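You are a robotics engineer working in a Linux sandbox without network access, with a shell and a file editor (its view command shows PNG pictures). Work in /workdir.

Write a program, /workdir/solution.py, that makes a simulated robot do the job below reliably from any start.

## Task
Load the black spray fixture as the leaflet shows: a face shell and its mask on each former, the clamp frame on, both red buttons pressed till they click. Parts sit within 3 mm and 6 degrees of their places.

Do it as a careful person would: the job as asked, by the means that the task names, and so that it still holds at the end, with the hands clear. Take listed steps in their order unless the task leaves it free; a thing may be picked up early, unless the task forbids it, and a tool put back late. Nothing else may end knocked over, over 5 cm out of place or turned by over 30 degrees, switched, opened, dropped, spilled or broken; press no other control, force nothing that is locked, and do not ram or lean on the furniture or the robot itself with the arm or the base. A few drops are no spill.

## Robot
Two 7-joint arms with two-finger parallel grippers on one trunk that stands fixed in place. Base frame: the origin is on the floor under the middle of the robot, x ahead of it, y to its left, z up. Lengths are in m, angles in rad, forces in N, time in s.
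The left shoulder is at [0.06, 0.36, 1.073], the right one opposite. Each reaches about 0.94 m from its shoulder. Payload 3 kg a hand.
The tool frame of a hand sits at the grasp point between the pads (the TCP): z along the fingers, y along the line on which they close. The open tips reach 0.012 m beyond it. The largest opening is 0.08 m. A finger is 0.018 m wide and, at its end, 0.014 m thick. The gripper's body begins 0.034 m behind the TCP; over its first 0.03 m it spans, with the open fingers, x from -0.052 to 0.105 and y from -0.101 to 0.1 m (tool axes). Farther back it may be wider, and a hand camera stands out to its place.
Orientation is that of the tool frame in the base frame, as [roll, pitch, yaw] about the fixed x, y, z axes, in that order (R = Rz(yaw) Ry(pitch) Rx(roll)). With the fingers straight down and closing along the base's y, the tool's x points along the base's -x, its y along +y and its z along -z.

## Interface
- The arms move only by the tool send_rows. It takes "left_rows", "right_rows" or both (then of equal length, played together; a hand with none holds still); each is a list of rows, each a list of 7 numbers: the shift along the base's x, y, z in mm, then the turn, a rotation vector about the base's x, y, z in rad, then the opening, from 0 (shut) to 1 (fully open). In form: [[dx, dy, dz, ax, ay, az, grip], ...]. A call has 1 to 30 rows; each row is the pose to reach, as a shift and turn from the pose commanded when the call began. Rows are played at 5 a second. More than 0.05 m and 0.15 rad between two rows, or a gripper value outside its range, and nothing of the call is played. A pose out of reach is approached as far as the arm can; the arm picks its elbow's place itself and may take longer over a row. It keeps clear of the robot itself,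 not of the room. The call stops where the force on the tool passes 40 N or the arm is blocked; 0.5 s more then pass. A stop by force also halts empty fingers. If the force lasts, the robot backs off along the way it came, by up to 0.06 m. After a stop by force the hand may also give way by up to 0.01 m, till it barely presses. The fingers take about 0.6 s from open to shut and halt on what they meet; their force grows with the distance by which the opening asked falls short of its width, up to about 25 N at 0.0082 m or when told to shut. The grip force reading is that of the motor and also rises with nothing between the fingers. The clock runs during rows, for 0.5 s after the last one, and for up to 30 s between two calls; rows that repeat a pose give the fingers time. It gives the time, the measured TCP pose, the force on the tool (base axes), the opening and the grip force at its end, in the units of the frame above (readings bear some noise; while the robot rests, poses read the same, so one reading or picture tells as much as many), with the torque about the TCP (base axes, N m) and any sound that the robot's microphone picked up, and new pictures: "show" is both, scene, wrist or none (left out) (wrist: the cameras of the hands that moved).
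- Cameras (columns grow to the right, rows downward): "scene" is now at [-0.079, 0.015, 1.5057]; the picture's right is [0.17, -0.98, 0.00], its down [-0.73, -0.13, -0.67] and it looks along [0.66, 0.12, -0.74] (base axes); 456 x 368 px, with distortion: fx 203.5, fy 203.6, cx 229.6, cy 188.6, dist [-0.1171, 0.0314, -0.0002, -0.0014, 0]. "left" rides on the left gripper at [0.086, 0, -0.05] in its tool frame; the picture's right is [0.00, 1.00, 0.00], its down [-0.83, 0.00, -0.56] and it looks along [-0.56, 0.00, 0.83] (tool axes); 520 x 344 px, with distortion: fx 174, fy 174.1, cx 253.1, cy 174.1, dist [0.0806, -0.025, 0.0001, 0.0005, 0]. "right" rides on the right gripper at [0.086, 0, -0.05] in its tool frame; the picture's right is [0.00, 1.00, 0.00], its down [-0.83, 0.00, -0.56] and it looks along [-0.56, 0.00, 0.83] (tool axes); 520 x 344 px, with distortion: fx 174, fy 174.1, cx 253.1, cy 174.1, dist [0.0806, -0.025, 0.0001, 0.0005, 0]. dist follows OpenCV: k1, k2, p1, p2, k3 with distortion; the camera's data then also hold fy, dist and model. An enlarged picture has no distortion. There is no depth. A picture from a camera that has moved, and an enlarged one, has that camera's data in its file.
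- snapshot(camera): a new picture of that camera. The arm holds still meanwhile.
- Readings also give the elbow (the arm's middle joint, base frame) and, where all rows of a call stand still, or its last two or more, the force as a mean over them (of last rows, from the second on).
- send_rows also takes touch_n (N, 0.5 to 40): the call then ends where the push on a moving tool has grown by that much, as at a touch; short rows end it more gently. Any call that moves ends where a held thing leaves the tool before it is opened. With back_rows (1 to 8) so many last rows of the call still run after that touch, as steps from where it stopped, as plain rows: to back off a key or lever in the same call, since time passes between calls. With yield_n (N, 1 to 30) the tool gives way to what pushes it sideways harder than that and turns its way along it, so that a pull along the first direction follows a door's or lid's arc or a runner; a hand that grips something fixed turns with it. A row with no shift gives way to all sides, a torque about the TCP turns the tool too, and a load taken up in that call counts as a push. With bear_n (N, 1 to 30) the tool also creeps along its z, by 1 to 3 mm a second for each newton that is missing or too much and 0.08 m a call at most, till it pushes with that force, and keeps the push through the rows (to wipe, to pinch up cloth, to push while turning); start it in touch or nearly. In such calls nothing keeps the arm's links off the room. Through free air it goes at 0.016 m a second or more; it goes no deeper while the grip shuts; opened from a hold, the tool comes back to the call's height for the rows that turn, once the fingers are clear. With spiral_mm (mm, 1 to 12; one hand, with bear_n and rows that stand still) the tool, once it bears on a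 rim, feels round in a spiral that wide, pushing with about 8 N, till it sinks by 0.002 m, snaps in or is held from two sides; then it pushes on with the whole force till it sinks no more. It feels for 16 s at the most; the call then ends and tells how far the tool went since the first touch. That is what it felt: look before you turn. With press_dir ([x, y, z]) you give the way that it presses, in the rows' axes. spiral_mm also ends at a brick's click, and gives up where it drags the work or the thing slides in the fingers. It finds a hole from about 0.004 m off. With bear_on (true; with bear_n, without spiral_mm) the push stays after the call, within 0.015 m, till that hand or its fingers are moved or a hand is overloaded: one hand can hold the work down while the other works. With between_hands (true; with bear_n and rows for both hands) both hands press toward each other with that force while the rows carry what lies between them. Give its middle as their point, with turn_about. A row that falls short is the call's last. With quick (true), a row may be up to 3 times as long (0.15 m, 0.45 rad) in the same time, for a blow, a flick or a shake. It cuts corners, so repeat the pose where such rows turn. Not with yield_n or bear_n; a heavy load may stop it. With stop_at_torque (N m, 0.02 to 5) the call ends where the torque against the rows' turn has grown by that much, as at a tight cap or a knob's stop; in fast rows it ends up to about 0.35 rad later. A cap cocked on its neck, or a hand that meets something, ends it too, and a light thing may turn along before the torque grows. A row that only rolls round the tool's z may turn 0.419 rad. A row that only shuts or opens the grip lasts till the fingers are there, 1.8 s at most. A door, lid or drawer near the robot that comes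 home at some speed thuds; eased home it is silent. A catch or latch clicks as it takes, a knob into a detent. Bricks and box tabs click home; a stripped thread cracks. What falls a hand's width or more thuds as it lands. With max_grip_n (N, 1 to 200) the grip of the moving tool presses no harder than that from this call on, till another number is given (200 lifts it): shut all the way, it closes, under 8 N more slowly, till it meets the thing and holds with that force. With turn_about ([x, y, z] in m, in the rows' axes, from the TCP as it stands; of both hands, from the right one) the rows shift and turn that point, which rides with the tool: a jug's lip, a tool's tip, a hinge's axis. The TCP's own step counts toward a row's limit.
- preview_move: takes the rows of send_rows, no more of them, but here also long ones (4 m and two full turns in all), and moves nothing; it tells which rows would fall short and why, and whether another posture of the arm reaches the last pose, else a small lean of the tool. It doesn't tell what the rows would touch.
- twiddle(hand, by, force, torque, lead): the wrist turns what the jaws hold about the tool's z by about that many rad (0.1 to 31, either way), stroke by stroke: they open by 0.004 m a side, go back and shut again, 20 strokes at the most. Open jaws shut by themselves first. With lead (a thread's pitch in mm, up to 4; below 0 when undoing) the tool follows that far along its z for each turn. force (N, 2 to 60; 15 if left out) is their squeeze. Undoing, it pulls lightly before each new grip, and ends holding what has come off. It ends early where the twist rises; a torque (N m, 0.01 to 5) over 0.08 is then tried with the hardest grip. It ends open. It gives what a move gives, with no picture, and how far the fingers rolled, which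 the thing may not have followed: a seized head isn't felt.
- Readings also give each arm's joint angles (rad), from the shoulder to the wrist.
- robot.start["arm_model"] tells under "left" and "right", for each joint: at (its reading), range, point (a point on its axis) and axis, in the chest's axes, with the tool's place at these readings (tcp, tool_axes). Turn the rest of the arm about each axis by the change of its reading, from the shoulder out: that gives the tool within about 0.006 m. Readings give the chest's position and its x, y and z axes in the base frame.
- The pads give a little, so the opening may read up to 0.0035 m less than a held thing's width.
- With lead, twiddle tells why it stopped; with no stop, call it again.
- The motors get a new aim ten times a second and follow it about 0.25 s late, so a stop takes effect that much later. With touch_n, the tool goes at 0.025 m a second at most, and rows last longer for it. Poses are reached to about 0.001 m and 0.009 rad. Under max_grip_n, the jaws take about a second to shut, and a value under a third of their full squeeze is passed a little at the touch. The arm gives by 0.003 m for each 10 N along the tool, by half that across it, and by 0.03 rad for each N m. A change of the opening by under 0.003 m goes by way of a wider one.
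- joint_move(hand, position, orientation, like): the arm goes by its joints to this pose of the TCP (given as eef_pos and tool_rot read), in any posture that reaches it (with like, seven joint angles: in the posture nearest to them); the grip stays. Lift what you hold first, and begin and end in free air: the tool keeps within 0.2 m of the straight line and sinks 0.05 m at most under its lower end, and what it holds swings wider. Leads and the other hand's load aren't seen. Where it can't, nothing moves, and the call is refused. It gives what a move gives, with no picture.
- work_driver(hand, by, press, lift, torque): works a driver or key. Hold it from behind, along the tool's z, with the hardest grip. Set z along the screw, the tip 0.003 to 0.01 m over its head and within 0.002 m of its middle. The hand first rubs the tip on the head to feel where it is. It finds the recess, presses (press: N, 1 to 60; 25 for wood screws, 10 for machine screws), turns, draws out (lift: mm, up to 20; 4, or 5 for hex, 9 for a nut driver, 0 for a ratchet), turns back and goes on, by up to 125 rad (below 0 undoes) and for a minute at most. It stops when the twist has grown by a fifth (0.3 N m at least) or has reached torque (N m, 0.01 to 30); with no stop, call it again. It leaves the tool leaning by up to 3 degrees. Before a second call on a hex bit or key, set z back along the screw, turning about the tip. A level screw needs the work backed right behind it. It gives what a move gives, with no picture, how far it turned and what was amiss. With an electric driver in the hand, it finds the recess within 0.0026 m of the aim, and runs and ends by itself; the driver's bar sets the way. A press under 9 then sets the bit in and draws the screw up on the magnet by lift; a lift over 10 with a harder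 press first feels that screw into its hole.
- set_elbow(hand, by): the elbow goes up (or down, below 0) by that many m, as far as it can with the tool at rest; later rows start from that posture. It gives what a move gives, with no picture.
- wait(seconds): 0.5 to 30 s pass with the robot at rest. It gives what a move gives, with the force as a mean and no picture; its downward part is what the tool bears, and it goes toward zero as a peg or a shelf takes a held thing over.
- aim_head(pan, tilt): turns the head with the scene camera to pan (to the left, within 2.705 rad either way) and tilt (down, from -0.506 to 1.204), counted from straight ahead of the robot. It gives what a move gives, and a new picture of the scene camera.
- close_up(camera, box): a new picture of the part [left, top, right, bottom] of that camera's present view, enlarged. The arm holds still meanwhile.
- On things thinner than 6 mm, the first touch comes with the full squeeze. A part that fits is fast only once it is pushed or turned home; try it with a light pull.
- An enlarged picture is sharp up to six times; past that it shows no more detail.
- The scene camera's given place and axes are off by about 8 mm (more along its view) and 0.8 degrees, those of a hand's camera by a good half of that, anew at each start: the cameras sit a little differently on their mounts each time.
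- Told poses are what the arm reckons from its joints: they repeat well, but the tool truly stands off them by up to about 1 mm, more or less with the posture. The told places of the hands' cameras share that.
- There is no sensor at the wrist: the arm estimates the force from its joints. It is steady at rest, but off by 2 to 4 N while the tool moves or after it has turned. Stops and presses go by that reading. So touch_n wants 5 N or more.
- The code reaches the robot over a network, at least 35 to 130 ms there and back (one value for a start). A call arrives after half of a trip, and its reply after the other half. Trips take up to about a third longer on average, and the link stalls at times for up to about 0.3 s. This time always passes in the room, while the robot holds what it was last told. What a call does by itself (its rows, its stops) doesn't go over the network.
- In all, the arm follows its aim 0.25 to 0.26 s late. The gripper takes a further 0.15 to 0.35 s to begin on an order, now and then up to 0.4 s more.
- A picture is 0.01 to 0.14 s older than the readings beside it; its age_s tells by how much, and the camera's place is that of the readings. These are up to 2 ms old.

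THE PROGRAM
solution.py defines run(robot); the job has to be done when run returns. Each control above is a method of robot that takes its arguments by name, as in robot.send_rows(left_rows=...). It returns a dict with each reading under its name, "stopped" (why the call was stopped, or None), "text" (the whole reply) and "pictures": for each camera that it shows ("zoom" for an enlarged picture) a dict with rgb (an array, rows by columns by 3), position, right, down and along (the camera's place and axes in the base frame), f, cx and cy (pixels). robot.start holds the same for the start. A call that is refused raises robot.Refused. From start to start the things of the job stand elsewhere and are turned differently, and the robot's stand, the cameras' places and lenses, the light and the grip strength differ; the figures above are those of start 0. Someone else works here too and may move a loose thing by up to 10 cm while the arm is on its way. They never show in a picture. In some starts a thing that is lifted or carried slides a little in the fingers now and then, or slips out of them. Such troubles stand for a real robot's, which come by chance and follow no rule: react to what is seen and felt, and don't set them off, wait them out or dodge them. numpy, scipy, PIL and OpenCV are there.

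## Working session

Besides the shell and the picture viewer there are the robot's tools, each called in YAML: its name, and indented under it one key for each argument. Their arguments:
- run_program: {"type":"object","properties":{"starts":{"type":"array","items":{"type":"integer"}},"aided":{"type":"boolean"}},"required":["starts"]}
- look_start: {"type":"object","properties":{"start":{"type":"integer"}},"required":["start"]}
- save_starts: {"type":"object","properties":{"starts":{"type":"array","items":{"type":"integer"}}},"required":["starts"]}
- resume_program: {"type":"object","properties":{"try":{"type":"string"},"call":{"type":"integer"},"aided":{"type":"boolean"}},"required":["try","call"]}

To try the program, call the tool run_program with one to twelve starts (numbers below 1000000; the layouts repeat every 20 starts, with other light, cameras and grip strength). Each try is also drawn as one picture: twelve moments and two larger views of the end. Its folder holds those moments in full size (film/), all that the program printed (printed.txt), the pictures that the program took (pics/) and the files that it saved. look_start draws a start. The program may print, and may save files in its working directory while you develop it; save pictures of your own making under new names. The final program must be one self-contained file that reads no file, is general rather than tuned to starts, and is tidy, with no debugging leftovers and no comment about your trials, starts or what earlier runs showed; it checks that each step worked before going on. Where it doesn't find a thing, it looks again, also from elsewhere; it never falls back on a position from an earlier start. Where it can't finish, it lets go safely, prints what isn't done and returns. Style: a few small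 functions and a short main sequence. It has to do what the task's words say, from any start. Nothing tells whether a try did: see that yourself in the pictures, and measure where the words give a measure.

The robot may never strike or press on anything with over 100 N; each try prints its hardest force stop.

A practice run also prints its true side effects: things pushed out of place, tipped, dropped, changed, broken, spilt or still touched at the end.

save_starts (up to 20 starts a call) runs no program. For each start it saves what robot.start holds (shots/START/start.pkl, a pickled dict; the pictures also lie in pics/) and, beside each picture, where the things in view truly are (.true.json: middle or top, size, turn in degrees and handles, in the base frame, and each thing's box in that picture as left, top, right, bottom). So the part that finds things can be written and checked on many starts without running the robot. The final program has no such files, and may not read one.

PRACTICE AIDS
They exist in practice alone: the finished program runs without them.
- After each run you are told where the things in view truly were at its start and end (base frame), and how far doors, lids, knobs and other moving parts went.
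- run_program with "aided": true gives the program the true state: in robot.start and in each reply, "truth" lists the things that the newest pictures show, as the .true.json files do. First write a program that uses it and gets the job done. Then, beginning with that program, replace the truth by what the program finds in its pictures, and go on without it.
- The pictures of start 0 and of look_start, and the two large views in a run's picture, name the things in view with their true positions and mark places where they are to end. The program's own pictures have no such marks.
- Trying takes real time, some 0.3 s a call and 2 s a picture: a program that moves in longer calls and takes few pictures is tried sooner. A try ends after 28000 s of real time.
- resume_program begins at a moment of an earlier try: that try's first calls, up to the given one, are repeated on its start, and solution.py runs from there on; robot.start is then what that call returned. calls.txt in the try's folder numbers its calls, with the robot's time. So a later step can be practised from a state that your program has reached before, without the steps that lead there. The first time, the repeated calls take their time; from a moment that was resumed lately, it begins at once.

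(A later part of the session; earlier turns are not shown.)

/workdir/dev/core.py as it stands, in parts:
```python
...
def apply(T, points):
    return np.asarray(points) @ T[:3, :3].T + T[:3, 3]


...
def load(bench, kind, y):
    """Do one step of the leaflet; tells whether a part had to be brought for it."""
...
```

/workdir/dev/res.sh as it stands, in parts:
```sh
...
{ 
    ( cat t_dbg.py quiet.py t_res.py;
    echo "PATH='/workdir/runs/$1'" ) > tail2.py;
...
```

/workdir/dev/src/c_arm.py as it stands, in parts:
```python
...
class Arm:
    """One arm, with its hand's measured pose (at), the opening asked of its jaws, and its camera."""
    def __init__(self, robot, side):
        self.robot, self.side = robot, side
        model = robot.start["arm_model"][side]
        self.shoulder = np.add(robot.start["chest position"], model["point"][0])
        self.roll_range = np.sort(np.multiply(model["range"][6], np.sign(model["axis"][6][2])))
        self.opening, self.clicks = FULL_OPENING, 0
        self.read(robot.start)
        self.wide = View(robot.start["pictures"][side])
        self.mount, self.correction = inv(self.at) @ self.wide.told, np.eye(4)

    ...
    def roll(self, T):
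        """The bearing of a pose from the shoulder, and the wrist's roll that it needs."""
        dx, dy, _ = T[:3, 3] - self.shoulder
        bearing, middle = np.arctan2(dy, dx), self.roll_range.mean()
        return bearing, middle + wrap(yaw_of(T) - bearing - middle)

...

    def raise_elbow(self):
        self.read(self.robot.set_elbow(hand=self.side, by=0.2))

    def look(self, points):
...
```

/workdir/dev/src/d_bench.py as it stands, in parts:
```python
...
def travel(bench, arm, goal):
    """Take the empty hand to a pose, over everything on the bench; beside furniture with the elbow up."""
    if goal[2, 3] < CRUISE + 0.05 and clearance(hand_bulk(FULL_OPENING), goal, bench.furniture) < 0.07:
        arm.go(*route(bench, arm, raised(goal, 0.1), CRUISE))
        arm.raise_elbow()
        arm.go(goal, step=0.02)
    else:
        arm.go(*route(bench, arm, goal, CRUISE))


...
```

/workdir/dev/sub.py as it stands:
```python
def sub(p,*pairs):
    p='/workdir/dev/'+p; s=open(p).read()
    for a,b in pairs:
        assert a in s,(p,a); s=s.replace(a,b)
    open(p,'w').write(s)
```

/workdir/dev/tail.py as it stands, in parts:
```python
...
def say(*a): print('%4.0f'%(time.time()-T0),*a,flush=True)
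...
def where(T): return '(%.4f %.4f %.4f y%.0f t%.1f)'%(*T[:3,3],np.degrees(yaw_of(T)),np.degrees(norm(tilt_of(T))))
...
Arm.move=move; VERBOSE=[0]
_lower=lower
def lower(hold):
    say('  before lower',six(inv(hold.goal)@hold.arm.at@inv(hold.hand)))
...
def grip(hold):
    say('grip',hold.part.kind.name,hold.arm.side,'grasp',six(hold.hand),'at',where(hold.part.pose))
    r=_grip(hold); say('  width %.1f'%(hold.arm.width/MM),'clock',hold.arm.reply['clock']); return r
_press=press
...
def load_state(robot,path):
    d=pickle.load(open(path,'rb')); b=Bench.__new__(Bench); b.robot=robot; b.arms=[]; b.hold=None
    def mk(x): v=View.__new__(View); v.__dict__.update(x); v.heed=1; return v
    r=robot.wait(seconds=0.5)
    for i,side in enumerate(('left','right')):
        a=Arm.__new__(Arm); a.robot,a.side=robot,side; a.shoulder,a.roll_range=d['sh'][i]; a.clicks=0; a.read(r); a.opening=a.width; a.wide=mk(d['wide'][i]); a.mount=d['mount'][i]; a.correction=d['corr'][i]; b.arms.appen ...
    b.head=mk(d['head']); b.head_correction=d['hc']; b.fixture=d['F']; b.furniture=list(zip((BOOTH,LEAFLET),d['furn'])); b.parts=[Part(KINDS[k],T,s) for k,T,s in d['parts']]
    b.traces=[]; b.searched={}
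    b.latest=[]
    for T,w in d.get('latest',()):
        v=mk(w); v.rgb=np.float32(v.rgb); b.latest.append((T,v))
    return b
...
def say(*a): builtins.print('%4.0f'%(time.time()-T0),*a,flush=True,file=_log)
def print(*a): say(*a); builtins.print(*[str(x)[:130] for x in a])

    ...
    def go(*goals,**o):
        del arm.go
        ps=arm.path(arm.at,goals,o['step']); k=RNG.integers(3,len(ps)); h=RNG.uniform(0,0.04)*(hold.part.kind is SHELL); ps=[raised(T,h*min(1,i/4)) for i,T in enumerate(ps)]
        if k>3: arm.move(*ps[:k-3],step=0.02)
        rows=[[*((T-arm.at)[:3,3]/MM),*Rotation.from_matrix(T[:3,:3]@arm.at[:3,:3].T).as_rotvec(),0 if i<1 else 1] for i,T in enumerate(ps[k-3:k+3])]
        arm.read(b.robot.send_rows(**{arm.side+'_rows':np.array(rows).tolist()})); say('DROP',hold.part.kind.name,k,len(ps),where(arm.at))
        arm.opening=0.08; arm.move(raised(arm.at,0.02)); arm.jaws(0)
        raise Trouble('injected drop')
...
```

View /workdir/runs/039_start504/film.png

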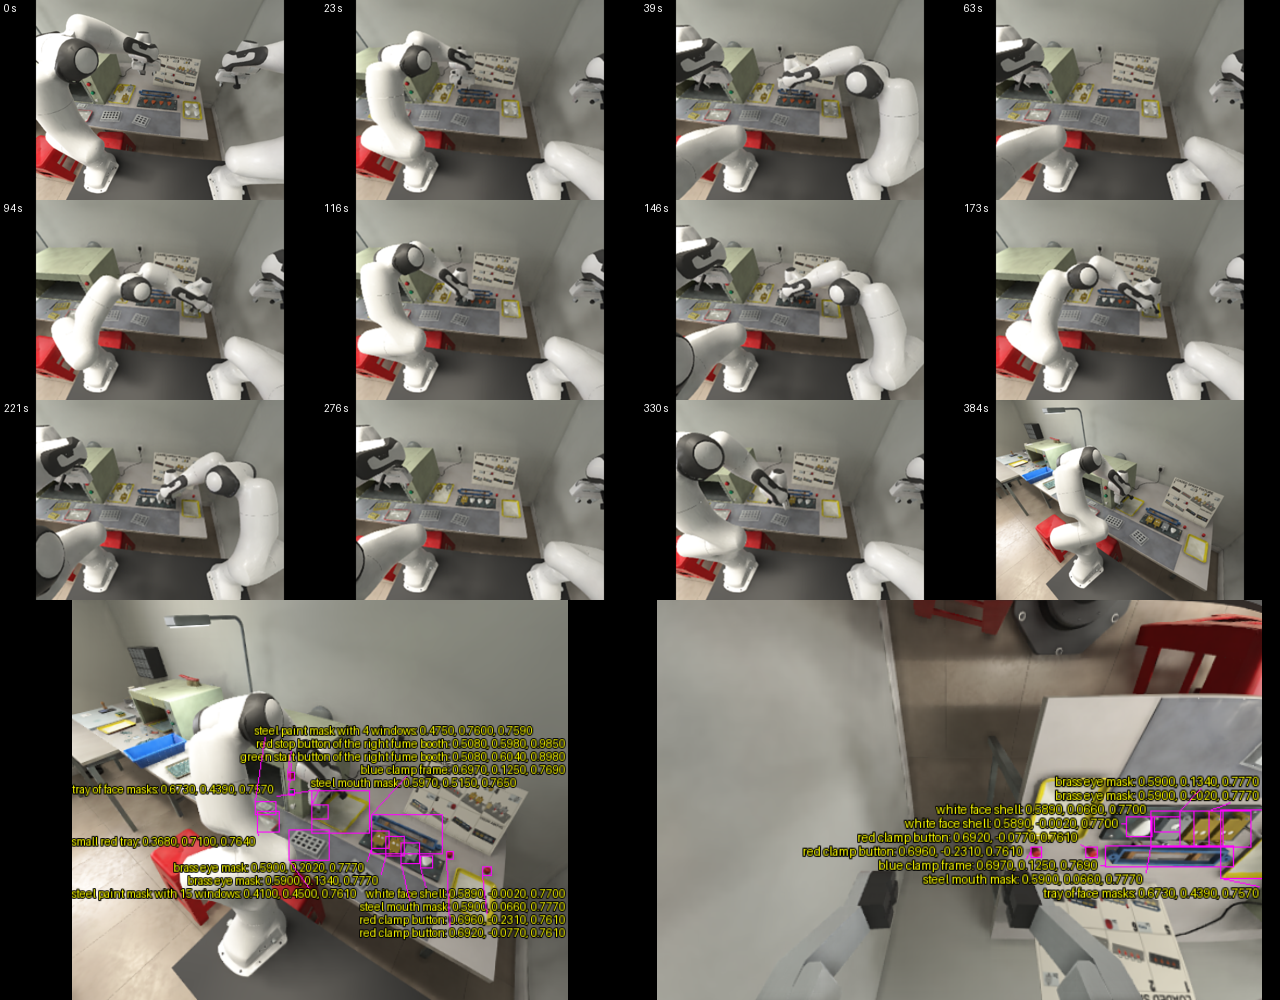

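View /workdir/runs/039_start504/pics/292_zoom.png

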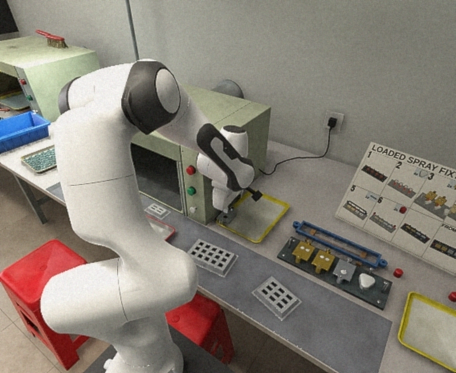

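```bash
cd /workdir; python3 - <<'EOF'
import pickle,glob,numpy as np
s=pickle.load(open(sorted(glob.glob('shots/*/start.pkl'))[0],'rb'))
import pprint
m=s['arm_model']['left']
for k,v in m.items(): print(k,np.round(v,4).tolist())
print(s['chest position'])
EOF
grep -l "leant\|leaned\|blocked" runs/*/log.txt runs/*/printed.txt 2>/dev/null | head -20; cat dev/t_arm.py | head -40
```

```text
at [0.24, 0.0785, 0.0857, 2.0176, -0.0052, 1.0418, 0.3334]
range [[-2.8623, 2.8623], [-1.7279, 1.7279], [-2.8623, 2.8623], [0.1047, 3.0369], [-2.8623, 2.8623], [-0.576, 3.1241], [-3.6477, 2.0769]]
point [[0.06, 0.36, 0.0], [0.06, 0.36, 0.0], [0.0841, 0.3541, 0.315], [0.162, 0.3278, 0.3086], [0.5157, 0.2075, 0.1875], [0.5157, 0.2075, 0.1875], [0.5994, 0.1788, 0.0808]]
axis [[0.0, 0.0, -1.0], [0.2377, 0.9713, 0.0], [-0.0762, 0.0186, -0.9969], [0.3198, 0.9475, -0.0067], [-0.8188, 0.2799, 0.5012], [0.3223, 0.9466, -0.0022], [-0.003, 0.0034, 1.0]]
runs/027_start55/log.txt
runs/027_start57/log.txt
runs/027_start55/printed.txt
runs/027_start57/printed.txt
runs/038_start504/printed.txt
runs/039_start504/printed.txt


def run(robot):
    import pickle
    b=Bench(robot); park(b,*b.arms)
    b.head = View(robot.aim_head(pan=0.2, tilt=0.6)["pictures"]["scene"])
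    L,R=b.arms; log=[]
    for T in (pose((0.62,0.12,0.9)), pose((0.62,0.12,0.9),np.pi/2), pose((0.62,0.3,0.9),np.pi/2,(0.3,0)), pose((0.62,0.3,0.9),np.pi/2)):
        travel(b,L,T)
        v=b.overlook(patch(T@pose((-0.1,0.05,0)),0.2,0.2,0.35))
        log.append((L.at,{k:v_ for k,v_ in L.reply.items() if k!='pictures'},v.__dict__))
    travel(b,L,pose((0.55,0.15,0.9),np.pi/2))
    travel(b,R,pose((0.5,-0.3,1.0),np.pi/2,(0.7,0)))
    v=R.look(patch(L.at@pose((0,0.1,-0.05)),0.2,0.2,0.45))
    log.append((L.at,{k:v_ for k,v_ in L.reply.items() if k!='pictures'},v.__dict__))
    pickle.dump((robot.start['arm_model'],robot.start['chest position'],log),open('log.pkl','wb'))Traceback (most recent call last):
  File "<stdin>", line 5, in <module>
    return _wrapfunc(a, 'round', decimals=decimals, out=out)
    return _wrapit(obj, method, *args, **kwds)
    result = getattr(arr, method)(*args, **kwds)
numpy._core._exceptions._UFuncOutputCastingError: Cannot cast ufunc 'multiply' output from dtype('float64') to dtype('bool') with casting rule 'same_kind'
```

```bash
cd /workdir; grep -h -B3 -A1 "blocked" runs/027_start5[57]/log.txt | cut -c1-260 | head -40; python3 - <<'EOF'
import pickle,glob,numpy as np
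from scipy.spatial.transform import Rotation as R
np.set_printoptions(precision=4,suppress=True)
s=pickle.load(open(sorted(glob.glob('shots/*/start.pkl'))[0],'rb'))
m=s['arm_model']['left']; print(list(m)); print(m['tcp'],m['tool_axes'])
q=np.array([-0.888, 0.489, 0.63, 2.178, -0.497, 0.614, 1.737])
P=np.array(m['point'],float);A=np.array(m['axis'],float);tcp=np.array(m['tcp'],float)
for j in range(7):
    r=R.from_rotvec(A[j]*(q[j]-m['at'][j]))
    p=P[j].copy()
    P[j+1:]=r.apply(P[j+1:]-p)+p if j<6 else P[j+1:]; 
    if j<6: A[j+1:]=r.apply(A[j+1:])
    tcp=r.apply(tcp-p)+p
c=np.array([0,0,1.0731])
print(P+c);print(A);print(tcp+c)
EOF
```

```text
 948 Trouble: the right arm was stopped (None)
 948 LETGO clock 464.1 ['(0.4504 0.0004 0.9600 y0 t89.8)', '(0.4550 -0.1463 0.9572 y-112 t67.4)']
 954    move right STOP None miss [-1.9 -2.0 -11.2|0.9 -0.6 -0.6] F [ 0.9  3.8 -2.5] w63.6 
 958    move right STOP stopped in row 7 (right hand): the arm was blocked; the commanded pose is now the measured one miss [29.5 90.6 -44.7|24.4 71.0 -128.8] F [-0.7  4.  -1.3] w63.6 
 958 Trouble: the right arm was stopped (stopped in row 7 (right hand): the arm was blocked; the commanded pose is now the measured one)
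 958 LETGO clock 469.3 ['(0.4504 0.0004 0.9600 y0 t89.8)', '(0.4495 -0.1794 0.9753 y-145 t58.1)']
 961    move right STOP stopped in row 2 (right hand): the arm was blocked (forearm on something outside); the commanded pose is now the measured one miss [0.3 -2.1 -34.6|-0.1 -0.0 0.1] F [ 0.2  3.5 -1.5] w70.7 
 963    move right STOP stopped in row 3 (right hand): the arm was blocked (forearm on something outside); the commanded pose is now the measured one miss [27.4 91.8 -42.5|24.8 70.9 -128.7] F [-0.5  3.6 -2.2] w70.7 
 963 Trouble: the right arm was stopped (stopped in row 3 (right hand): the arm was blocked (forearm on something outside); the commanded pose is now the measured one)
 963 LETGO clock 472.2 ['(0.4504 0.0004 0.9600 y0 t89.8)', '(0.4474 -0.1782 0.9775 y-144 t58.1)']
 966    move right STOP stopped in row 2 (right hand): the arm was blocked; the commanded pose is now the measured one miss [0.2 -1.9 -33.9|-0.1 -0.1 0.1] F [ 1.3  3.7 -2.1] w77.7 
 968    move right STOP stopped in row 3 (right hand): the arm was blocked (forearm on something outside); the commanded pose is now the measured one miss [25.3 92.0 -40.0|24.4 70.8 -128.3] F [ 1.1  2.7 -1.8] w77.7 
 968 Trouble: the right arm was stopped (stopped in row 3 (right hand): the arm was blocked (forearm on something outside); the commanded pose is now the measured one)
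 968 LETGO clock 475.1 ['(0.4504 0.0004 0.9600 y0 t89.8)', '(0.4453 -0.1780 0.9800 y-144 t58.1)']
 971    move right STOP stopped in row 2 (right hand): the arm was blocked (forearm on something outside); the commanded pose is now the measured one miss [0.9 -2.1 -32.8|-0.0 -0.4 0.2] F [ 0.4  1.8 -3.3] w77.7 
 973    move right STOP stopped in row 3 (right hand): the arm was blocked (forearm on something outside); the commanded pose is now the measured one miss [22.4 91.8 -37.2|23.9 70.8 -128.1] F [ 0.1  2.5 -3.3] w77.7 
 973 Trouble: the right arm was stopped (stopped in row 3 (right hand): the arm was blocked (forearm on something outside); the commanded pose is now the measured one)
 973 LETGO clock 477.9 ['(0.4504 0.0004 0.9600 y0 t89.8)', '(0.4424 -0.1782 0.9828 y-144 t58.0)']
 975    move right STOP stopped in row 2 (right hand): the arm was blocked (forearm on something outside); the commanded pose is now the measured one miss [0.1 -2.9 -33.8|-0.0 -0.3 0.4] F [-0.2  3.  -1.3] w77.7 
 977    move right STOP stopped in row 2 (right hand): the arm was blocked (forearm on something outside); the commanded pose is now the measured one miss [20.6 92.4 -33.3|23.9 70.7 -127.9] F [-0.4  3.2 -1.7] w77.7 
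 977 Trouble: the right arm was stopped (stopped in row 2 (right hand): the arm was blocked (forearm on something outside); the commanded pose is now the measured one)
 977 LETGO clock 480.6 ['(0.4504 0.0004 0.9600 y0 t89.8)', '(0.4406 -0.1776 0.9867 y-143 t57.9)']
 981    move right STOP stopped in row 2 (right hand): the arm was blocked (forearm on something outside); the commanded pose is now the measured one miss [-0.4 -3.2 -33.0|-0.3 -0.4 0.2] F [ 1.2  2.5 -1.7] w77.7 
 983    move right STOP stopped in row 2 (right hand): the arm was blocked (forearm on something outside); the commanded pose is now the measured one miss [19.0 92.6 -28.8|23.6 70.8 -127.7] F [ 1.3  2.2 -2.4] w77.7 
 983 Giving up: the right arm was stopped (stopped in row 2 (right hand): the arm was blocked (forearm on something outside); the commanded pose is now the measured one)
 983 Not done: face shell, face shell, brass eye mask, brass eye mask, steel mouth mask, steel mouth mask, clamp frame, red button, red button
--
1120 Trouble: the right arm was stopped (None)
1120 LETGO clock 599.8 ['(0.4498 0.0005 0.9600 y-0 t90.2)', '(0.4545 -0.1396 0.9568 y-113 t68.5)']
1126    move right STOP None miss [-1.8 -1.6 -10.5|0.5 -0.4 -0.5] F [-0.4 -3.1 -3.4] w63.8 
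1130    move right STOP stopped in row 8 (right hand): the arm was blocked; the commanded pose is now the measured one miss [28.2 93.4 -44.3|21.5 73.0 -133.1] F [ 0.9 -2.8 -0.1] w63.8 
1130 Trouble: the right arm was stopped (stopped in row 8 (right hand): the arm was blocked; the commanded pose is now the measured one)
1130 LETGO clock 605.3 ['(0.4498 0.0005 0.9600 y-0 t90.2)', '(0.4482 -0.1766 0.9757 y-149 t57.8)']
1136    move right STOP stopped in row 2 (right hand): the arm was blocked; the commanded pose is now the measured one miss [0.9 -1.6 -34.3|-0.1 -0.2 0.1] F [ 0.3 -4.4 -1.1] w70.7 
1138    move right STOP stopped in row 3 (right hand): the arm was blocked (forearm on something outside); the commanded pose is now the measured one miss [26.0 93.6 -42.0|21.3 73.0 -133.0] F [ 0.1 -4.4 -0.8] w70.7 
1138 Trouble: the right arm was stopped (stopped in row 3 (right hand): the arm was blocked (forearm on something outside); the commanded pose is now the measured one)
1138 LETGO clock 608.7 ['(0.4498 0.0005 0.9600 y-0 t90.2)', '(0.4460 -0.1764 0.9780 y-149 t57.8)']
1141    move right STOP stopped in row 2 (right hand): the arm was blocked (forearm on something outside); the commanded pose is now the measured one miss [1.0 -1.2 -35.0|-0.1 -0.2 0.2] F [ 0.8 -3.7 -2. ] w77.8 
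1144    move right STOP stopped in row 3 (right hand): the arm was blocked (forearm on something outside); the commanded pose is now the measured one miss [23.3 94.3 -40.7|20.8 72.8 -132.8] F [ 2.1 -4.  -1.9] w77.8 
1144 Trouble: the right arm was stopped (stopped in row 3 (right hand): the arm was blocked (forearm on something outside); the commanded pose is now the measured one)
['at', 'range', 'point', 'axis', 'slides', 'tcp', 'tool_axes']
[0.5997, 0.1785, -0.0192] [[-1.0, -0.0052, -0.003], [-0.0052, 1.0, -0.0034], [0.003, -0.0034, -1.0]]
[[0.06   0.36   1.0731]
 [0.06   0.36   1.0731]
 [0.1537 0.4752 1.352 ]
 [0.2285 0.4902 1.3208]
 [0.5124 0.5008 1.0496]
 [0.5124 0.5008 1.0496]
 [0.6004 0.4919 0.9429]]
[[ 0.      0.     -1.    ]
 [-0.7758  0.631   0.    ]
 [-0.2963 -0.3644 -0.8828]
 [-0.2986  0.9134 -0.2767]
 [-0.5759  0.0587  0.8154]
 [ 0.1003  0.9949 -0.0008]
 [-0.0032  0.0012  1.    ]]
[0.6007 0.4918 0.8429]
```

```bash
cd /workdir; cat > solution.py <<'EOF'
import numpy as np, pickle
def show(t,s): print(t,s['left_eef_pos'],s['left_tool_rot'],s['left_joint angles'],s['left_elbow'],[l for l in s['text'].split('\n') if 'lean' in l or 'elbow' in l and 'left_' not in l and 'right_' not in l])
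def run(robot):
    s=robot.start
    show('start',s)
    for i in range(3):
        s=robot.set_elbow(hand='left',by=0.2); show('up',s)
    p,o=s['left_eef_pos'],s['left_tool_rot']
    q=np.array(s['left_joint angles'])
    s=robot.send_rows(left_rows=[[0,0,-20*k,0,0,0,0.94] for k in (1,2,3)]); show('down60',s)
    s=robot.send_rows(left_rows=[[0,0,20*k,0,0,0,0.94] for k in (1,2,3)]); show('up60',s)
    s=robot.set_elbow(hand='left',by=-0.01); show('dn',s)
    s=robot.set_elbow(hand='left',by=0.2); show('up',s)
    like=[-0.1,q[1],-0.15,q[3],0.1,q[5],1.25]
    s=robot.joint_move(hand='left',position=list(p),orientation=list(o),like=like); show('jm',s); print(s['clock'])
    s=robot.send_rows(left_rows=[[0,0,-20*k,0,0,0,0.94] for k in (1,2,3,4,5)]); show('down100',s)
    s=robot.send_rows(left_rows=[[0,0,-5*k,0,0,0,0.94] for k in range(1,11)],touch_n=12); show('down50',s)
    s=robot.send_rows(left_rows=[[0,0,0,0,0,0,0.94] for k in range(1,25)]); show('still',s)
    s=robot.send_rows(left_rows=[[0,0,5*k,0,0,0,0.94] for k in range(1,21)]); show('up100',s)
EOF
cd dev; python3 - <<'EOF'
import pickle,glob,numpy as np
for f in sorted(glob.glob('../runs/03[23]_*/state_1.pkl')):
    d=pickle.load(open(f,'rb')); print(f[8:20],np.round(d['F'][:3,3],3),np.round(d['furn'][0][:3,3],4))
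EOF
```

```text
032_start203 [0.59  0.1   0.763] [0.5169 0.5529 0.7509]
032_start216 [0.49  0.1   0.762] [0.4199 0.5564 0.7501]
032_start305 [0.59  0.1   0.762] [0.5163 0.5555 0.7501]
032_start306 [0.59  0.1   0.762] [0.5189 0.5554 0.75  ]
032_start307 [0.59  0.1   0.762] [0.5188 0.555  0.7494]
032_start308 [0.59  0.1   0.762] [0.5203 0.5554 0.7497]
032_start310 [0.589 0.05  0.762] [0.5208 0.5068 0.7496]
032_start311 [0.541 0.099 0.762] [0.4696 0.5558 0.7497]
032_start312 [0.59  0.1   0.763] [0.5215 0.5564 0.7507]
032_start313 [0.489 0.1   0.762] [0.4199 0.5559 0.7496]
033_start328 [0.59  0.099 0.762] [0.5167 0.553  0.7499]
033_start400 [0.59  0.1   0.762] [0.5186 0.5542 0.7501]
033_start401 [0.591 0.1   0.763] [0.5186 0.555  0.7505]
033_start402 [0.54  0.1   0.762] [0.47   0.5562 0.7501]
033_start404 [0.59  0.101 0.762] [0.5205 0.5583 0.7497]
033_start409 [0.541 0.1   0.763] [0.4708 0.5588 0.7505]
033_start414 [0.489 0.1   0.762] [0.4199 0.5563 0.7498]
033_start415 [0.59  0.1   0.763] [0.5177 0.5548 0.7505]
033_start417 [0.59  0.1   0.762] [0.5222 0.5589 0.7498]
033_start418 [0.54  0.1   0.762] [0.4706 0.557  0.75  ]
033_start419 [0.491 0.101 0.762] [0.4192 0.5568 0.7498]
033_start448 [0.59  0.1   0.762] [0.5186 0.5548 0.7502]
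```

resume_program:
  try: "038_start504"
  call: 247

```text
start 504: the program ran to its end; ended at 401 s after 12 calls; force stops 0; side effects: none; picture: runs/040_start504/film.png
truly, at the start (base frame, m): white face shell middle [0.509, -0.161, 0.762], turned -78.0 degrees; brass eye mask middle [0.613, 0.398, 0.765], turned -87.0 degrees; white face shell middle [0.509, -0.229, 0.762], turned -105.0 degrees; brass eye mask middle [0.732, 0.481, 0.765], turned -92.0 degrees; white face shell middle [0.591, -0.161, 0.762], turned -98.0 degrees; steel mouth mask middle [0.597, 0.515, 0.765], turned -86.0 degrees; white face shell middle [0.591, -0.229, 0.762], turned -70.0 degrees; steel mouth mask middle [0.747, 0.393, 0.765], turned -88.0 degrees; blue clamp frame middle [0.697, 0.125, 0.769], turned -91.0 degrees; red clamp button middle [0.696, -0.231, 0.761], turned 137.0 degrees; red clamp button middle [0.692, -0.077, 0.761], turned -128.0 degrees; wooden rest middle [0.697, 0.125, 0.756], turned -91.0 degrees; tray of face shells middle [0.551, -0.195, 0.757], turned -90.0 degrees; steel paint mask with 9 windows middle [0.4, 0.2, 0.76], turned -104.0 degrees; tray of face masks middle [0.673, 0.439, 0.757], turned -90.0 degrees; masking leaflet middle [0.91, -0.039, 0.883], turned -97.0 degrees
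truly, at the end (base frame, m): white face shell middle [0.589, 0.066, 0.77], turned -90.0 degrees; brass eye mask middle [0.59, 0.202, 0.777], turned -90.0 degrees; white face shell middle [0.589, 0.202, 0.77], turned -90.0 degrees; brass eye mask middle [0.59, 0.134, 0.777], turned -90.0 degrees; white face shell middle [0.589, -0.002, 0.77], turned -89.0 degrees; steel mouth mask middle [0.597, 0.515, 0.765], turned -86.0 degrees; white face shell middle [0.589, 0.134, 0.77], turned -89.0 degrees; steel mouth mask middle [0.59, 0.066, 0.777], turned -90.0 degrees; blue clamp frame middle [0.697, 0.125, 0.769], turned -91.0 degrees; red clamp button middle [0.696, -0.231, 0.761], turned 137.0 degrees; red clamp button middle [0.692, -0.077, 0.761], turned -128.0 degrees; green start button of the right fume booth middle [0.508, 0.604, 0.898], slid to -0.0 (shut 0.0, open 0.004); fan speed knob of the right fume booth middle [0.505, 0.598, 0.82], turned to 0.0 degrees (shut 0.0, open 120.0); red stop button of the right fume booth middle [0.508, 0.598, 0.985], slid to -0.0 (shut 0.0, open 0.004); tray of face masks middle [0.673, 0.439, 0.757], turned -90.0 degrees; steel paint mask with 15 windows middle [0.41, 0.45, 0.761], turned -84.0 degrees
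truly, parts that move: red stop button of the right fume booth slides from 0 (shut) to 4 (open) mm: -0 at the start, -0 to -0 on the way, -0 at the end; green start button of the right fume booth slides from 0 (shut) to 4 (open) mm: -0 at the start, -0 to -0 on the way, -0 at the end; fan speed knob of the right fume booth turns from 0 (shut) to 120 (open) degrees: 0 at the start, 0 to 0 on the way, 0 at the end
start [0.5972, 0.4949, 0.9507] [-3.138, 0.001, -1.501] [-0.99, 0.234, 0.757, 2.18, -0.225, 0.798, 1.552] [0.1802, 0.439, 1.367] []
up [0.5973, 0.4948, 0.9509] [-3.136, 0.001, -1.501] [-0.99, 0.234, 0.757, 2.182, -0.225, 0.796, 1.552] [0.1791, 0.4391, 1.3671] []
up [0.5973, 0.4948, 0.9509] [-3.136, 0.001, -1.501] [-0.99, 0.234, 0.757, 2.182, -0.225, 0.796, 1.552] [0.1791, 0.4391, 1.3671] []
up [0.5973, 0.4948, 0.9508] [-3.136, 0.001, -1.501] [-0.99, 0.234, 0.757, 2.182, -0.225, 0.796, 1.552] [0.1791, 0.4391, 1.3671] []
down60 [0.5976, 0.4948, 0.8914] [-3.136, 0.001, -1.503] [-0.946, 0.37, 0.7, 2.197, -0.377, 0.686, 1.655] [0.204, 0.469, 1.3451] []
up60 [0.5969, 0.4944, 0.9512] [-3.136, 0.001, -1.501] [-0.995, 0.23, 0.764, 2.183, -0.223, 0.798, 1.552] [0.1789, 0.4379, 1.3671] []
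dn [0.5976, 0.4949, 0.9512] [-3.136, 0.001, -1.501] [-1.237, 0.321, 1.018, 2.171, -0.374, 0.827, 1.655] [0.172, 0.47, 1.3592] []
up [0.5974, 0.4948, 0.9512] [-3.136, 0.0, -1.501] [-1.087, 0.258, 0.859, 2.178, -0.272, 0.806, 1.585] [0.1769, 0.4491, 1.365] []
jm [0.5971, 0.4949, 0.9507] [-3.136, 0.001, -1.501] [-0.038, 0.175, -0.209, 2.185, 0.049, 0.782, 1.36] [0.193, 0.382, 1.37] []
387.0
down100 [0.5971, 0.4947, 0.8508] [-3.136, 0.001, -1.501] [-0.058, 0.374, -0.182, 2.211, 0.12, 0.56, 1.311] [0.2501, 0.386, 1.338] []
down50 [0.5974, 0.4947, 0.8011] [-3.136, 0.001, -1.501] [-0.075, 0.49, -0.155, 2.194, 0.159, 0.463, 1.285] [0.2788, 0.3889, 1.313] []
still [0.5973, 0.4947, 0.8011] [-3.136, 0.001, -1.501] [-0.075, 0.49, -0.155, 2.194, 0.159, 0.463, 1.285] [0.279, 0.3891, 1.314] []
up100 [0.597, 0.4951, 0.9006] [-3.136, 0.001, -1.501] [-0.035, 0.269, -0.211, 2.21, 0.087, 0.667, 1.333] [0.221, 0.383, 1.356] []
```

```bash
cd /workdir/dev; python3 - <<'EOF'
from sub import sub
sub('src/c_arm.py',
('''        self.roll_range = np.sort(np.multiply(model["range"][6], np.sign(model["axis"][6][2])))
''','''        self.senses = np.sign(model["axis"])[[0, 6], 2]      # of the first and the last joint, about z
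        self.roll_range = np.sort(np.multiply(model["range"][6], self.senses[1]))
'''),
('''    def raise_elbow(self):
        self.read(self.robot.set_elbow(hand=self.side, by=0.2))
''','''    def straighten(self):
        """Swing the elbow into the upright plane through the hand, which stays where it is."""
        position, orientation, like = (list(self.reply[self.side + k]) for k in ("_eef_pos", "_tool_rot", "_joint angles"))
        first, last = (self.senses * self.roll(self.at)).tolist()
        like[::2] = first, 0, 0, last
        self.read(self.robot.joint_move(hand=self.side, position=position, orientation=orientation, like=like))
'''))
sub('src/d_bench.py',
('''beside furniture with the elbow up."""''','''beside furniture with the elbow drawn in."""'''),
('''        arm.raise_elbow()
        arm.go(goal, step=0.02)''','''        arm.straighten()
        arm.go(goal, step=0.02)'''),
('''            arm.raise_elbow()''','''            arm.straighten()'''))
sub('t_dbg.py',
("a.shoulder,a.roll_range=d['sh'][i];","a.shoulder,a.roll_range=d['sh'][i]; a.senses=np.array([(-1,1),(1,-1)][i]);"),
("_lower=lower\n","""_read=Arm.read
def read(self,r):
    _read(self,r)
    for l in r['text'].split('\\n'):
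        if 'lean' in l: say('LEANT',l,where(self.at),r[self.side+'_joint angles'])
Arm.read=read
_straighten=Arm.straighten
def straighten(self):
    q,T,c=self.reply[self.side+'_joint angles'],self.at,self.reply['clock']; _straighten(self)
    say('  straighten',self.side,where(T),np.array(q),'->',np.array(self.reply[self.side+'_joint angles']),'%.1f s'%(self.reply['clock']-c),self.reply['stopped'] or '')
Arm.straighten=straighten
_lower=lower
"""),
("'clock',hold.arm.reply['clock']); return r","'clock',hold.arm.reply['clock'],np.array(hold.arm.reply[hold.arm.side+'_joint angles']),'in-plane',np.array(hold.arm.roll(hold.arm.at))); return r"))
EOF
python3 - <<'EOF'
import pickle,glob,numpy as np
s=pickle.load(open(sorted(glob.glob('/workdir/shots/*/start.pkl'))[0],'rb'))
for k in('left','right'): print(np.sign(s['arm_model'][k]['axis'])[[0,6],2], s['arm_model'][k]['range'][6])
EOF
cat t_dbg.py quiet.py > tail.py; ./build.sh tail.py; cat lg.sh
```

```text
[-1.  1.] [-3.64774, 2.07694]
[ 1. -1.] [-3.64774, 2.07694]
#!/bin/bash
# lg.sh RUNPREFIX: mishaps of these tries
for d in /workdir/runs/$1*; do echo "== $(basename $d)"; grep -h "DROP\|Trouble\|  place \|hunted\|RELAY\|handover\|STAGE [1-9]\|lower False\|took\|Giving\|Not done\|loaded\|thud" $d/log.txt | sed 's/(the readings are.*measured one//; s/; the commanded pose is now the measured one//; s/stopped in row//' | cut -c1-170 | uniq -f1 | head -${2:-40}; done
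```

run_program:
  starts: [504,508,500]

```text
start 504: the program ran to its end; ended at 644 s after 402 calls; force stops 0; side effects: none; picture: runs/041_start504/film.png
truly, at the start (base frame, m): white face shell middle [0.509, -0.161, 0.762], turned -78.0 degrees; brass eye mask middle [0.613, 0.398, 0.765], turned -87.0 degrees; white face shell middle [0.509, -0.229, 0.762], turned -105.0 degrees; brass eye mask middle [0.732, 0.481, 0.765], turned -92.0 degrees; white face shell middle [0.591, -0.161, 0.762], turned -98.0 degrees; steel mouth mask middle [0.597, 0.515, 0.765], turned -86.0 degrees; white face shell middle [0.591, -0.229, 0.762], turned -70.0 degrees; steel mouth mask middle [0.747, 0.393, 0.765], turned -88.0 degrees; blue clamp frame middle [0.697, 0.125, 0.769], turned -91.0 degrees; red clamp button middle [0.696, -0.231, 0.761], turned 137.0 degrees; red clamp button middle [0.692, -0.077, 0.761], turned -128.0 degrees; wooden rest middle [0.697, 0.125, 0.756], turned -91.0 degrees; tray of face shells middle [0.551, -0.195, 0.757], turned -90.0 degrees; steel paint mask with 9 windows middle [0.4, 0.2, 0.76], turned -104.0 degrees; tray of face masks middle [0.673, 0.439, 0.757], turned -90.0 degrees; masking leaflet middle [0.91, -0.039, 0.883], turned -97.0 degrees
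truly, at the end (base frame, m): white face shell middle [0.589, 0.066, 0.77], turned -90.0 degrees; brass eye mask middle [0.59, 0.202, 0.777], turned -90.0 degrees; white face shell middle [0.59, 0.202, 0.77], turned -90.0 degrees; brass eye mask middle [0.59, 0.134, 0.777], turned -90.0 degrees; white face shell middle [0.589, -0.002, 0.77], turned -91.0 degrees; steel mouth mask middle [0.59, 0.066, 0.777], turned -90.0 degrees; white face shell middle [0.589, 0.134, 0.77], turned -90.0 degrees; steel mouth mask middle [0.59, -0.002, 0.777], turned -90.0 degrees; blue clamp frame middle [0.59, 0.1, 0.788], turned -90.0 degrees; red clamp button middle [0.59, -0.052, 0.808], turned 137.0 degrees; red clamp button middle [0.59, 0.252, 0.808], turned -126.0 degrees; red stop button of the right fume booth middle [0.508, 0.598, 0.985], slid to -0.0 (shut 0.0, open 0.004); green start button of the right fume booth middle [0.508, 0.604, 0.898], slid to -0.0 (shut 0.0, open 0.004); steel paint mask with 15 windows middle [0.41, 0.45, 0.761], turned -84.0 degrees; fan speed knob of the right fume booth middle [0.505, 0.598, 0.82], turned to 0.0 degrees (shut 0.0, open 120.0); small red tray middle [0.368, 0.71, 0.764], turned -86.0 degrees
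truly, parts that move: red stop button of the right fume booth slides from 0 (shut) to 4 (open) mm: -0 at the start, -0 to -0 on the way, -0 at the end; green start button of the right fume booth slides from 0 (shut) to 4 (open) mm: -0 at the start, -0 to -0 on the way, -0 at the end; fan speed knob of the right fume booth turns from 0 (shut) to 120 (open) degrees: 0 at the start, 0 to 0 on the way, 0 at the end
Trouble: a face shell is not where it was
The fixture is loaded.

start 508: the program ran to its end; ended at 609 s after 395 calls; force stops 0; side effects: none; picture: runs/041_start508/film.png
truly, at the start (base frame, m): white face shell middle [0.535, -0.157, 0.762], turned -82.0 degrees; brass eye mask middle [0.688, 0.364, 0.765], turned -75.0 degrees; white face shell middle [0.53, -0.224, 0.762], turned -109.0 degrees; brass eye mask middle [0.785, 0.472, 0.765], turned -80.0 degrees; white face shell middle [0.617, -0.163, 0.762], turned -102.0 degrees; steel mouth mask middle [0.641, 0.494, 0.763], turned -95.0 degrees; white face shell middle [0.612, -0.231, 0.762], turned -74.0 degrees; steel mouth mask middle [0.803, 0.39, 0.765], turned -76.0 degrees; blue clamp frame middle [0.726, 0.079, 0.769], turned -100.0 degrees; red clamp button middle [0.726, -0.252, 0.761], turned -138.0 degrees; red clamp button middle [0.405, -0.195, 0.761], turned -41.0 degrees; steel paint mask with 9 windows middle [0.4, 0.2, 0.76], turned -104.0 degrees; tray of face shells middle [0.575, -0.194, 0.757], turned -94.0 degrees; wooden rest middle [0.726, 0.079, 0.756], turned -100.0 degrees
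truly, at the end (base frame, m): white face shell middle [0.589, 0.134, 0.77], turned -90.0 degrees; brass eye mask middle [0.59, 0.202, 0.777], turned -90.0 degrees; white face shell middle [0.589, 0.066, 0.77], turned -91.0 degrees; brass eye mask middle [0.59, 0.134, 0.777], turned -90.0 degrees; white face shell middle [0.589, -0.002, 0.77], turned -89.0 degrees; steel mouth mask middle [0.59, -0.002, 0.777], turned -90.0 degrees; white face shell middle [0.589, 0.202, 0.77], turned -90.0 degrees; steel mouth mask middle [0.59, 0.066, 0.777], turned -90.0 degrees; blue clamp frame middle [0.59, 0.1, 0.788], turned 90.0 degrees; red clamp button middle [0.59, -0.052, 0.806], turned -139.0 degrees; red clamp button middle [0.59, 0.252, 0.808], turned -43.0 degrees; red stop button of the right fume booth middle [0.508, 0.598, 0.985], slid to -0.0 (shut 0.0, open 0.004); green start button of the right fume booth middle [0.508, 0.604, 0.898], slid to -0.0 (shut 0.0, open 0.004); steel paint mask with 15 windows middle [0.41, 0.45, 0.761], turned -84.0 degrees; fan speed knob of the right fume booth middle [0.505, 0.598, 0.82], turned to 0.0 degrees (shut 0.0, open 120.0); small red tray middle [0.368, 0.71, 0.764], turned -86.0 degrees
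truly, parts that move: red stop button of the right fume booth slides from 0 (shut) to 4 (open) mm: -0 at the start, -0 to -0 on the way, -0 at the end; green start button of the right fume booth slides from 0 (shut) to 4 (open) mm: -0 at the start, -0 to -0 on the way, -0 at the end; fan speed knob of the right fume booth turns from 0 (shut) to 120 (open) degrees: 0 at the start, 0 to 0 on the way, 0 at the end
The fixture is loaded.

start 500: the program ran to its end; ended at 593 s after 399 calls; force stops 0; side effects: none; picture: runs/041_start500/film.png
truly, at the start (base frame, m): white face shell middle [0.49, -0.154, 0.762], turned -82.0 degrees; brass eye mask middle [0.687, 0.346, 0.765], turned -100.0 degrees; white face shell middle [0.486, -0.221, 0.762], turned -109.0 degrees; brass eye mask middle [0.822, 0.443, 0.765], turned -94.0 degrees; white face shell middle [0.572, -0.159, 0.762], turned -102.0 degrees; steel mouth mask middle [0.69, 0.497, 0.763], turned 110.0 degrees; white face shell middle [0.592, -0.225, 0.762], turned 1.0 degrees; steel mouth mask middle [0.819, 0.359, 0.765], turned -90.0 degrees; blue clamp frame middle [0.711, 0.114, 0.769], turned -105.0 degrees; red clamp button middle [0.759, -0.191, 0.761], turned 125.0 degrees; red clamp button middle [0.721, -0.098, 0.761], turned -111.0 degrees; steel paint mask with 9 windows middle [0.4, 0.2, 0.76], turned -104.0 degrees; wooden rest middle [0.711, 0.114, 0.756], turned -105.0 degrees; tray of face shells middle [0.53, -0.19, 0.757], turned -94.0 degrees; red stop button of the right fume booth middle [0.508, 0.598, 0.985], slid to -0.0 (shut 0.0, open 0.004); steel paint mask with 15 windows middle [0.41, 0.45, 0.761], turned -84.0 degrees
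truly, at the end (base frame, m): white face shell middle [0.589, 0.134, 0.77], turned -90.0 degrees; brass eye mask middle [0.59, 0.202, 0.777], turned -90.0 degrees; white face shell middle [0.59, 0.202, 0.77], turned -90.0 degrees; brass eye mask middle [0.59, 0.134, 0.777], turned -90.0 degrees; white face shell middle [0.589, -0.002, 0.77], turned -89.0 degrees; steel mouth mask middle [0.59, -0.002, 0.777], turned -90.0 degrees; white face shell middle [0.589, 0.066, 0.77], turned -90.0 degrees; steel mouth mask middle [0.59, 0.066, 0.777], turned -90.0 degrees; blue clamp frame middle [0.59, 0.1, 0.788], turned 90.0 degrees; red clamp button middle [0.59, -0.052, 0.808], turned 126.0 degrees; red clamp button middle [0.59, 0.252, 0.808], turned -112.0 degrees; green start button of the right fume booth middle [0.508, 0.604, 0.898], slid to -0.0 (shut 0.0, open 0.004); fan speed knob of the right fume booth middle [0.505, 0.598, 0.82], turned to 0.0 degrees (shut 0.0, open 120.0); steel paint mask with 15 windows middle [0.41, 0.45, 0.761], turned -84.0 degrees; small red tray middle [0.368, 0.71, 0.764], turned -86.0 degrees
truly, parts that move: red stop button of the right fume booth slides from 0 (shut) to 4 (open) mm: -0 at the start, -0 to -0 on the way, -0 at the end; green start button of the right fume booth slides from 0 (shut) to 4 (open) mm: -0 at the start, -0 to -0 on the way, -0 at the end; fan speed knob of the right fume booth turns from 0 (shut) to 120 (open) degrees: 0 at the start, 0 to 0 on the way, 0 at the end
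The fixture is loaded.
```

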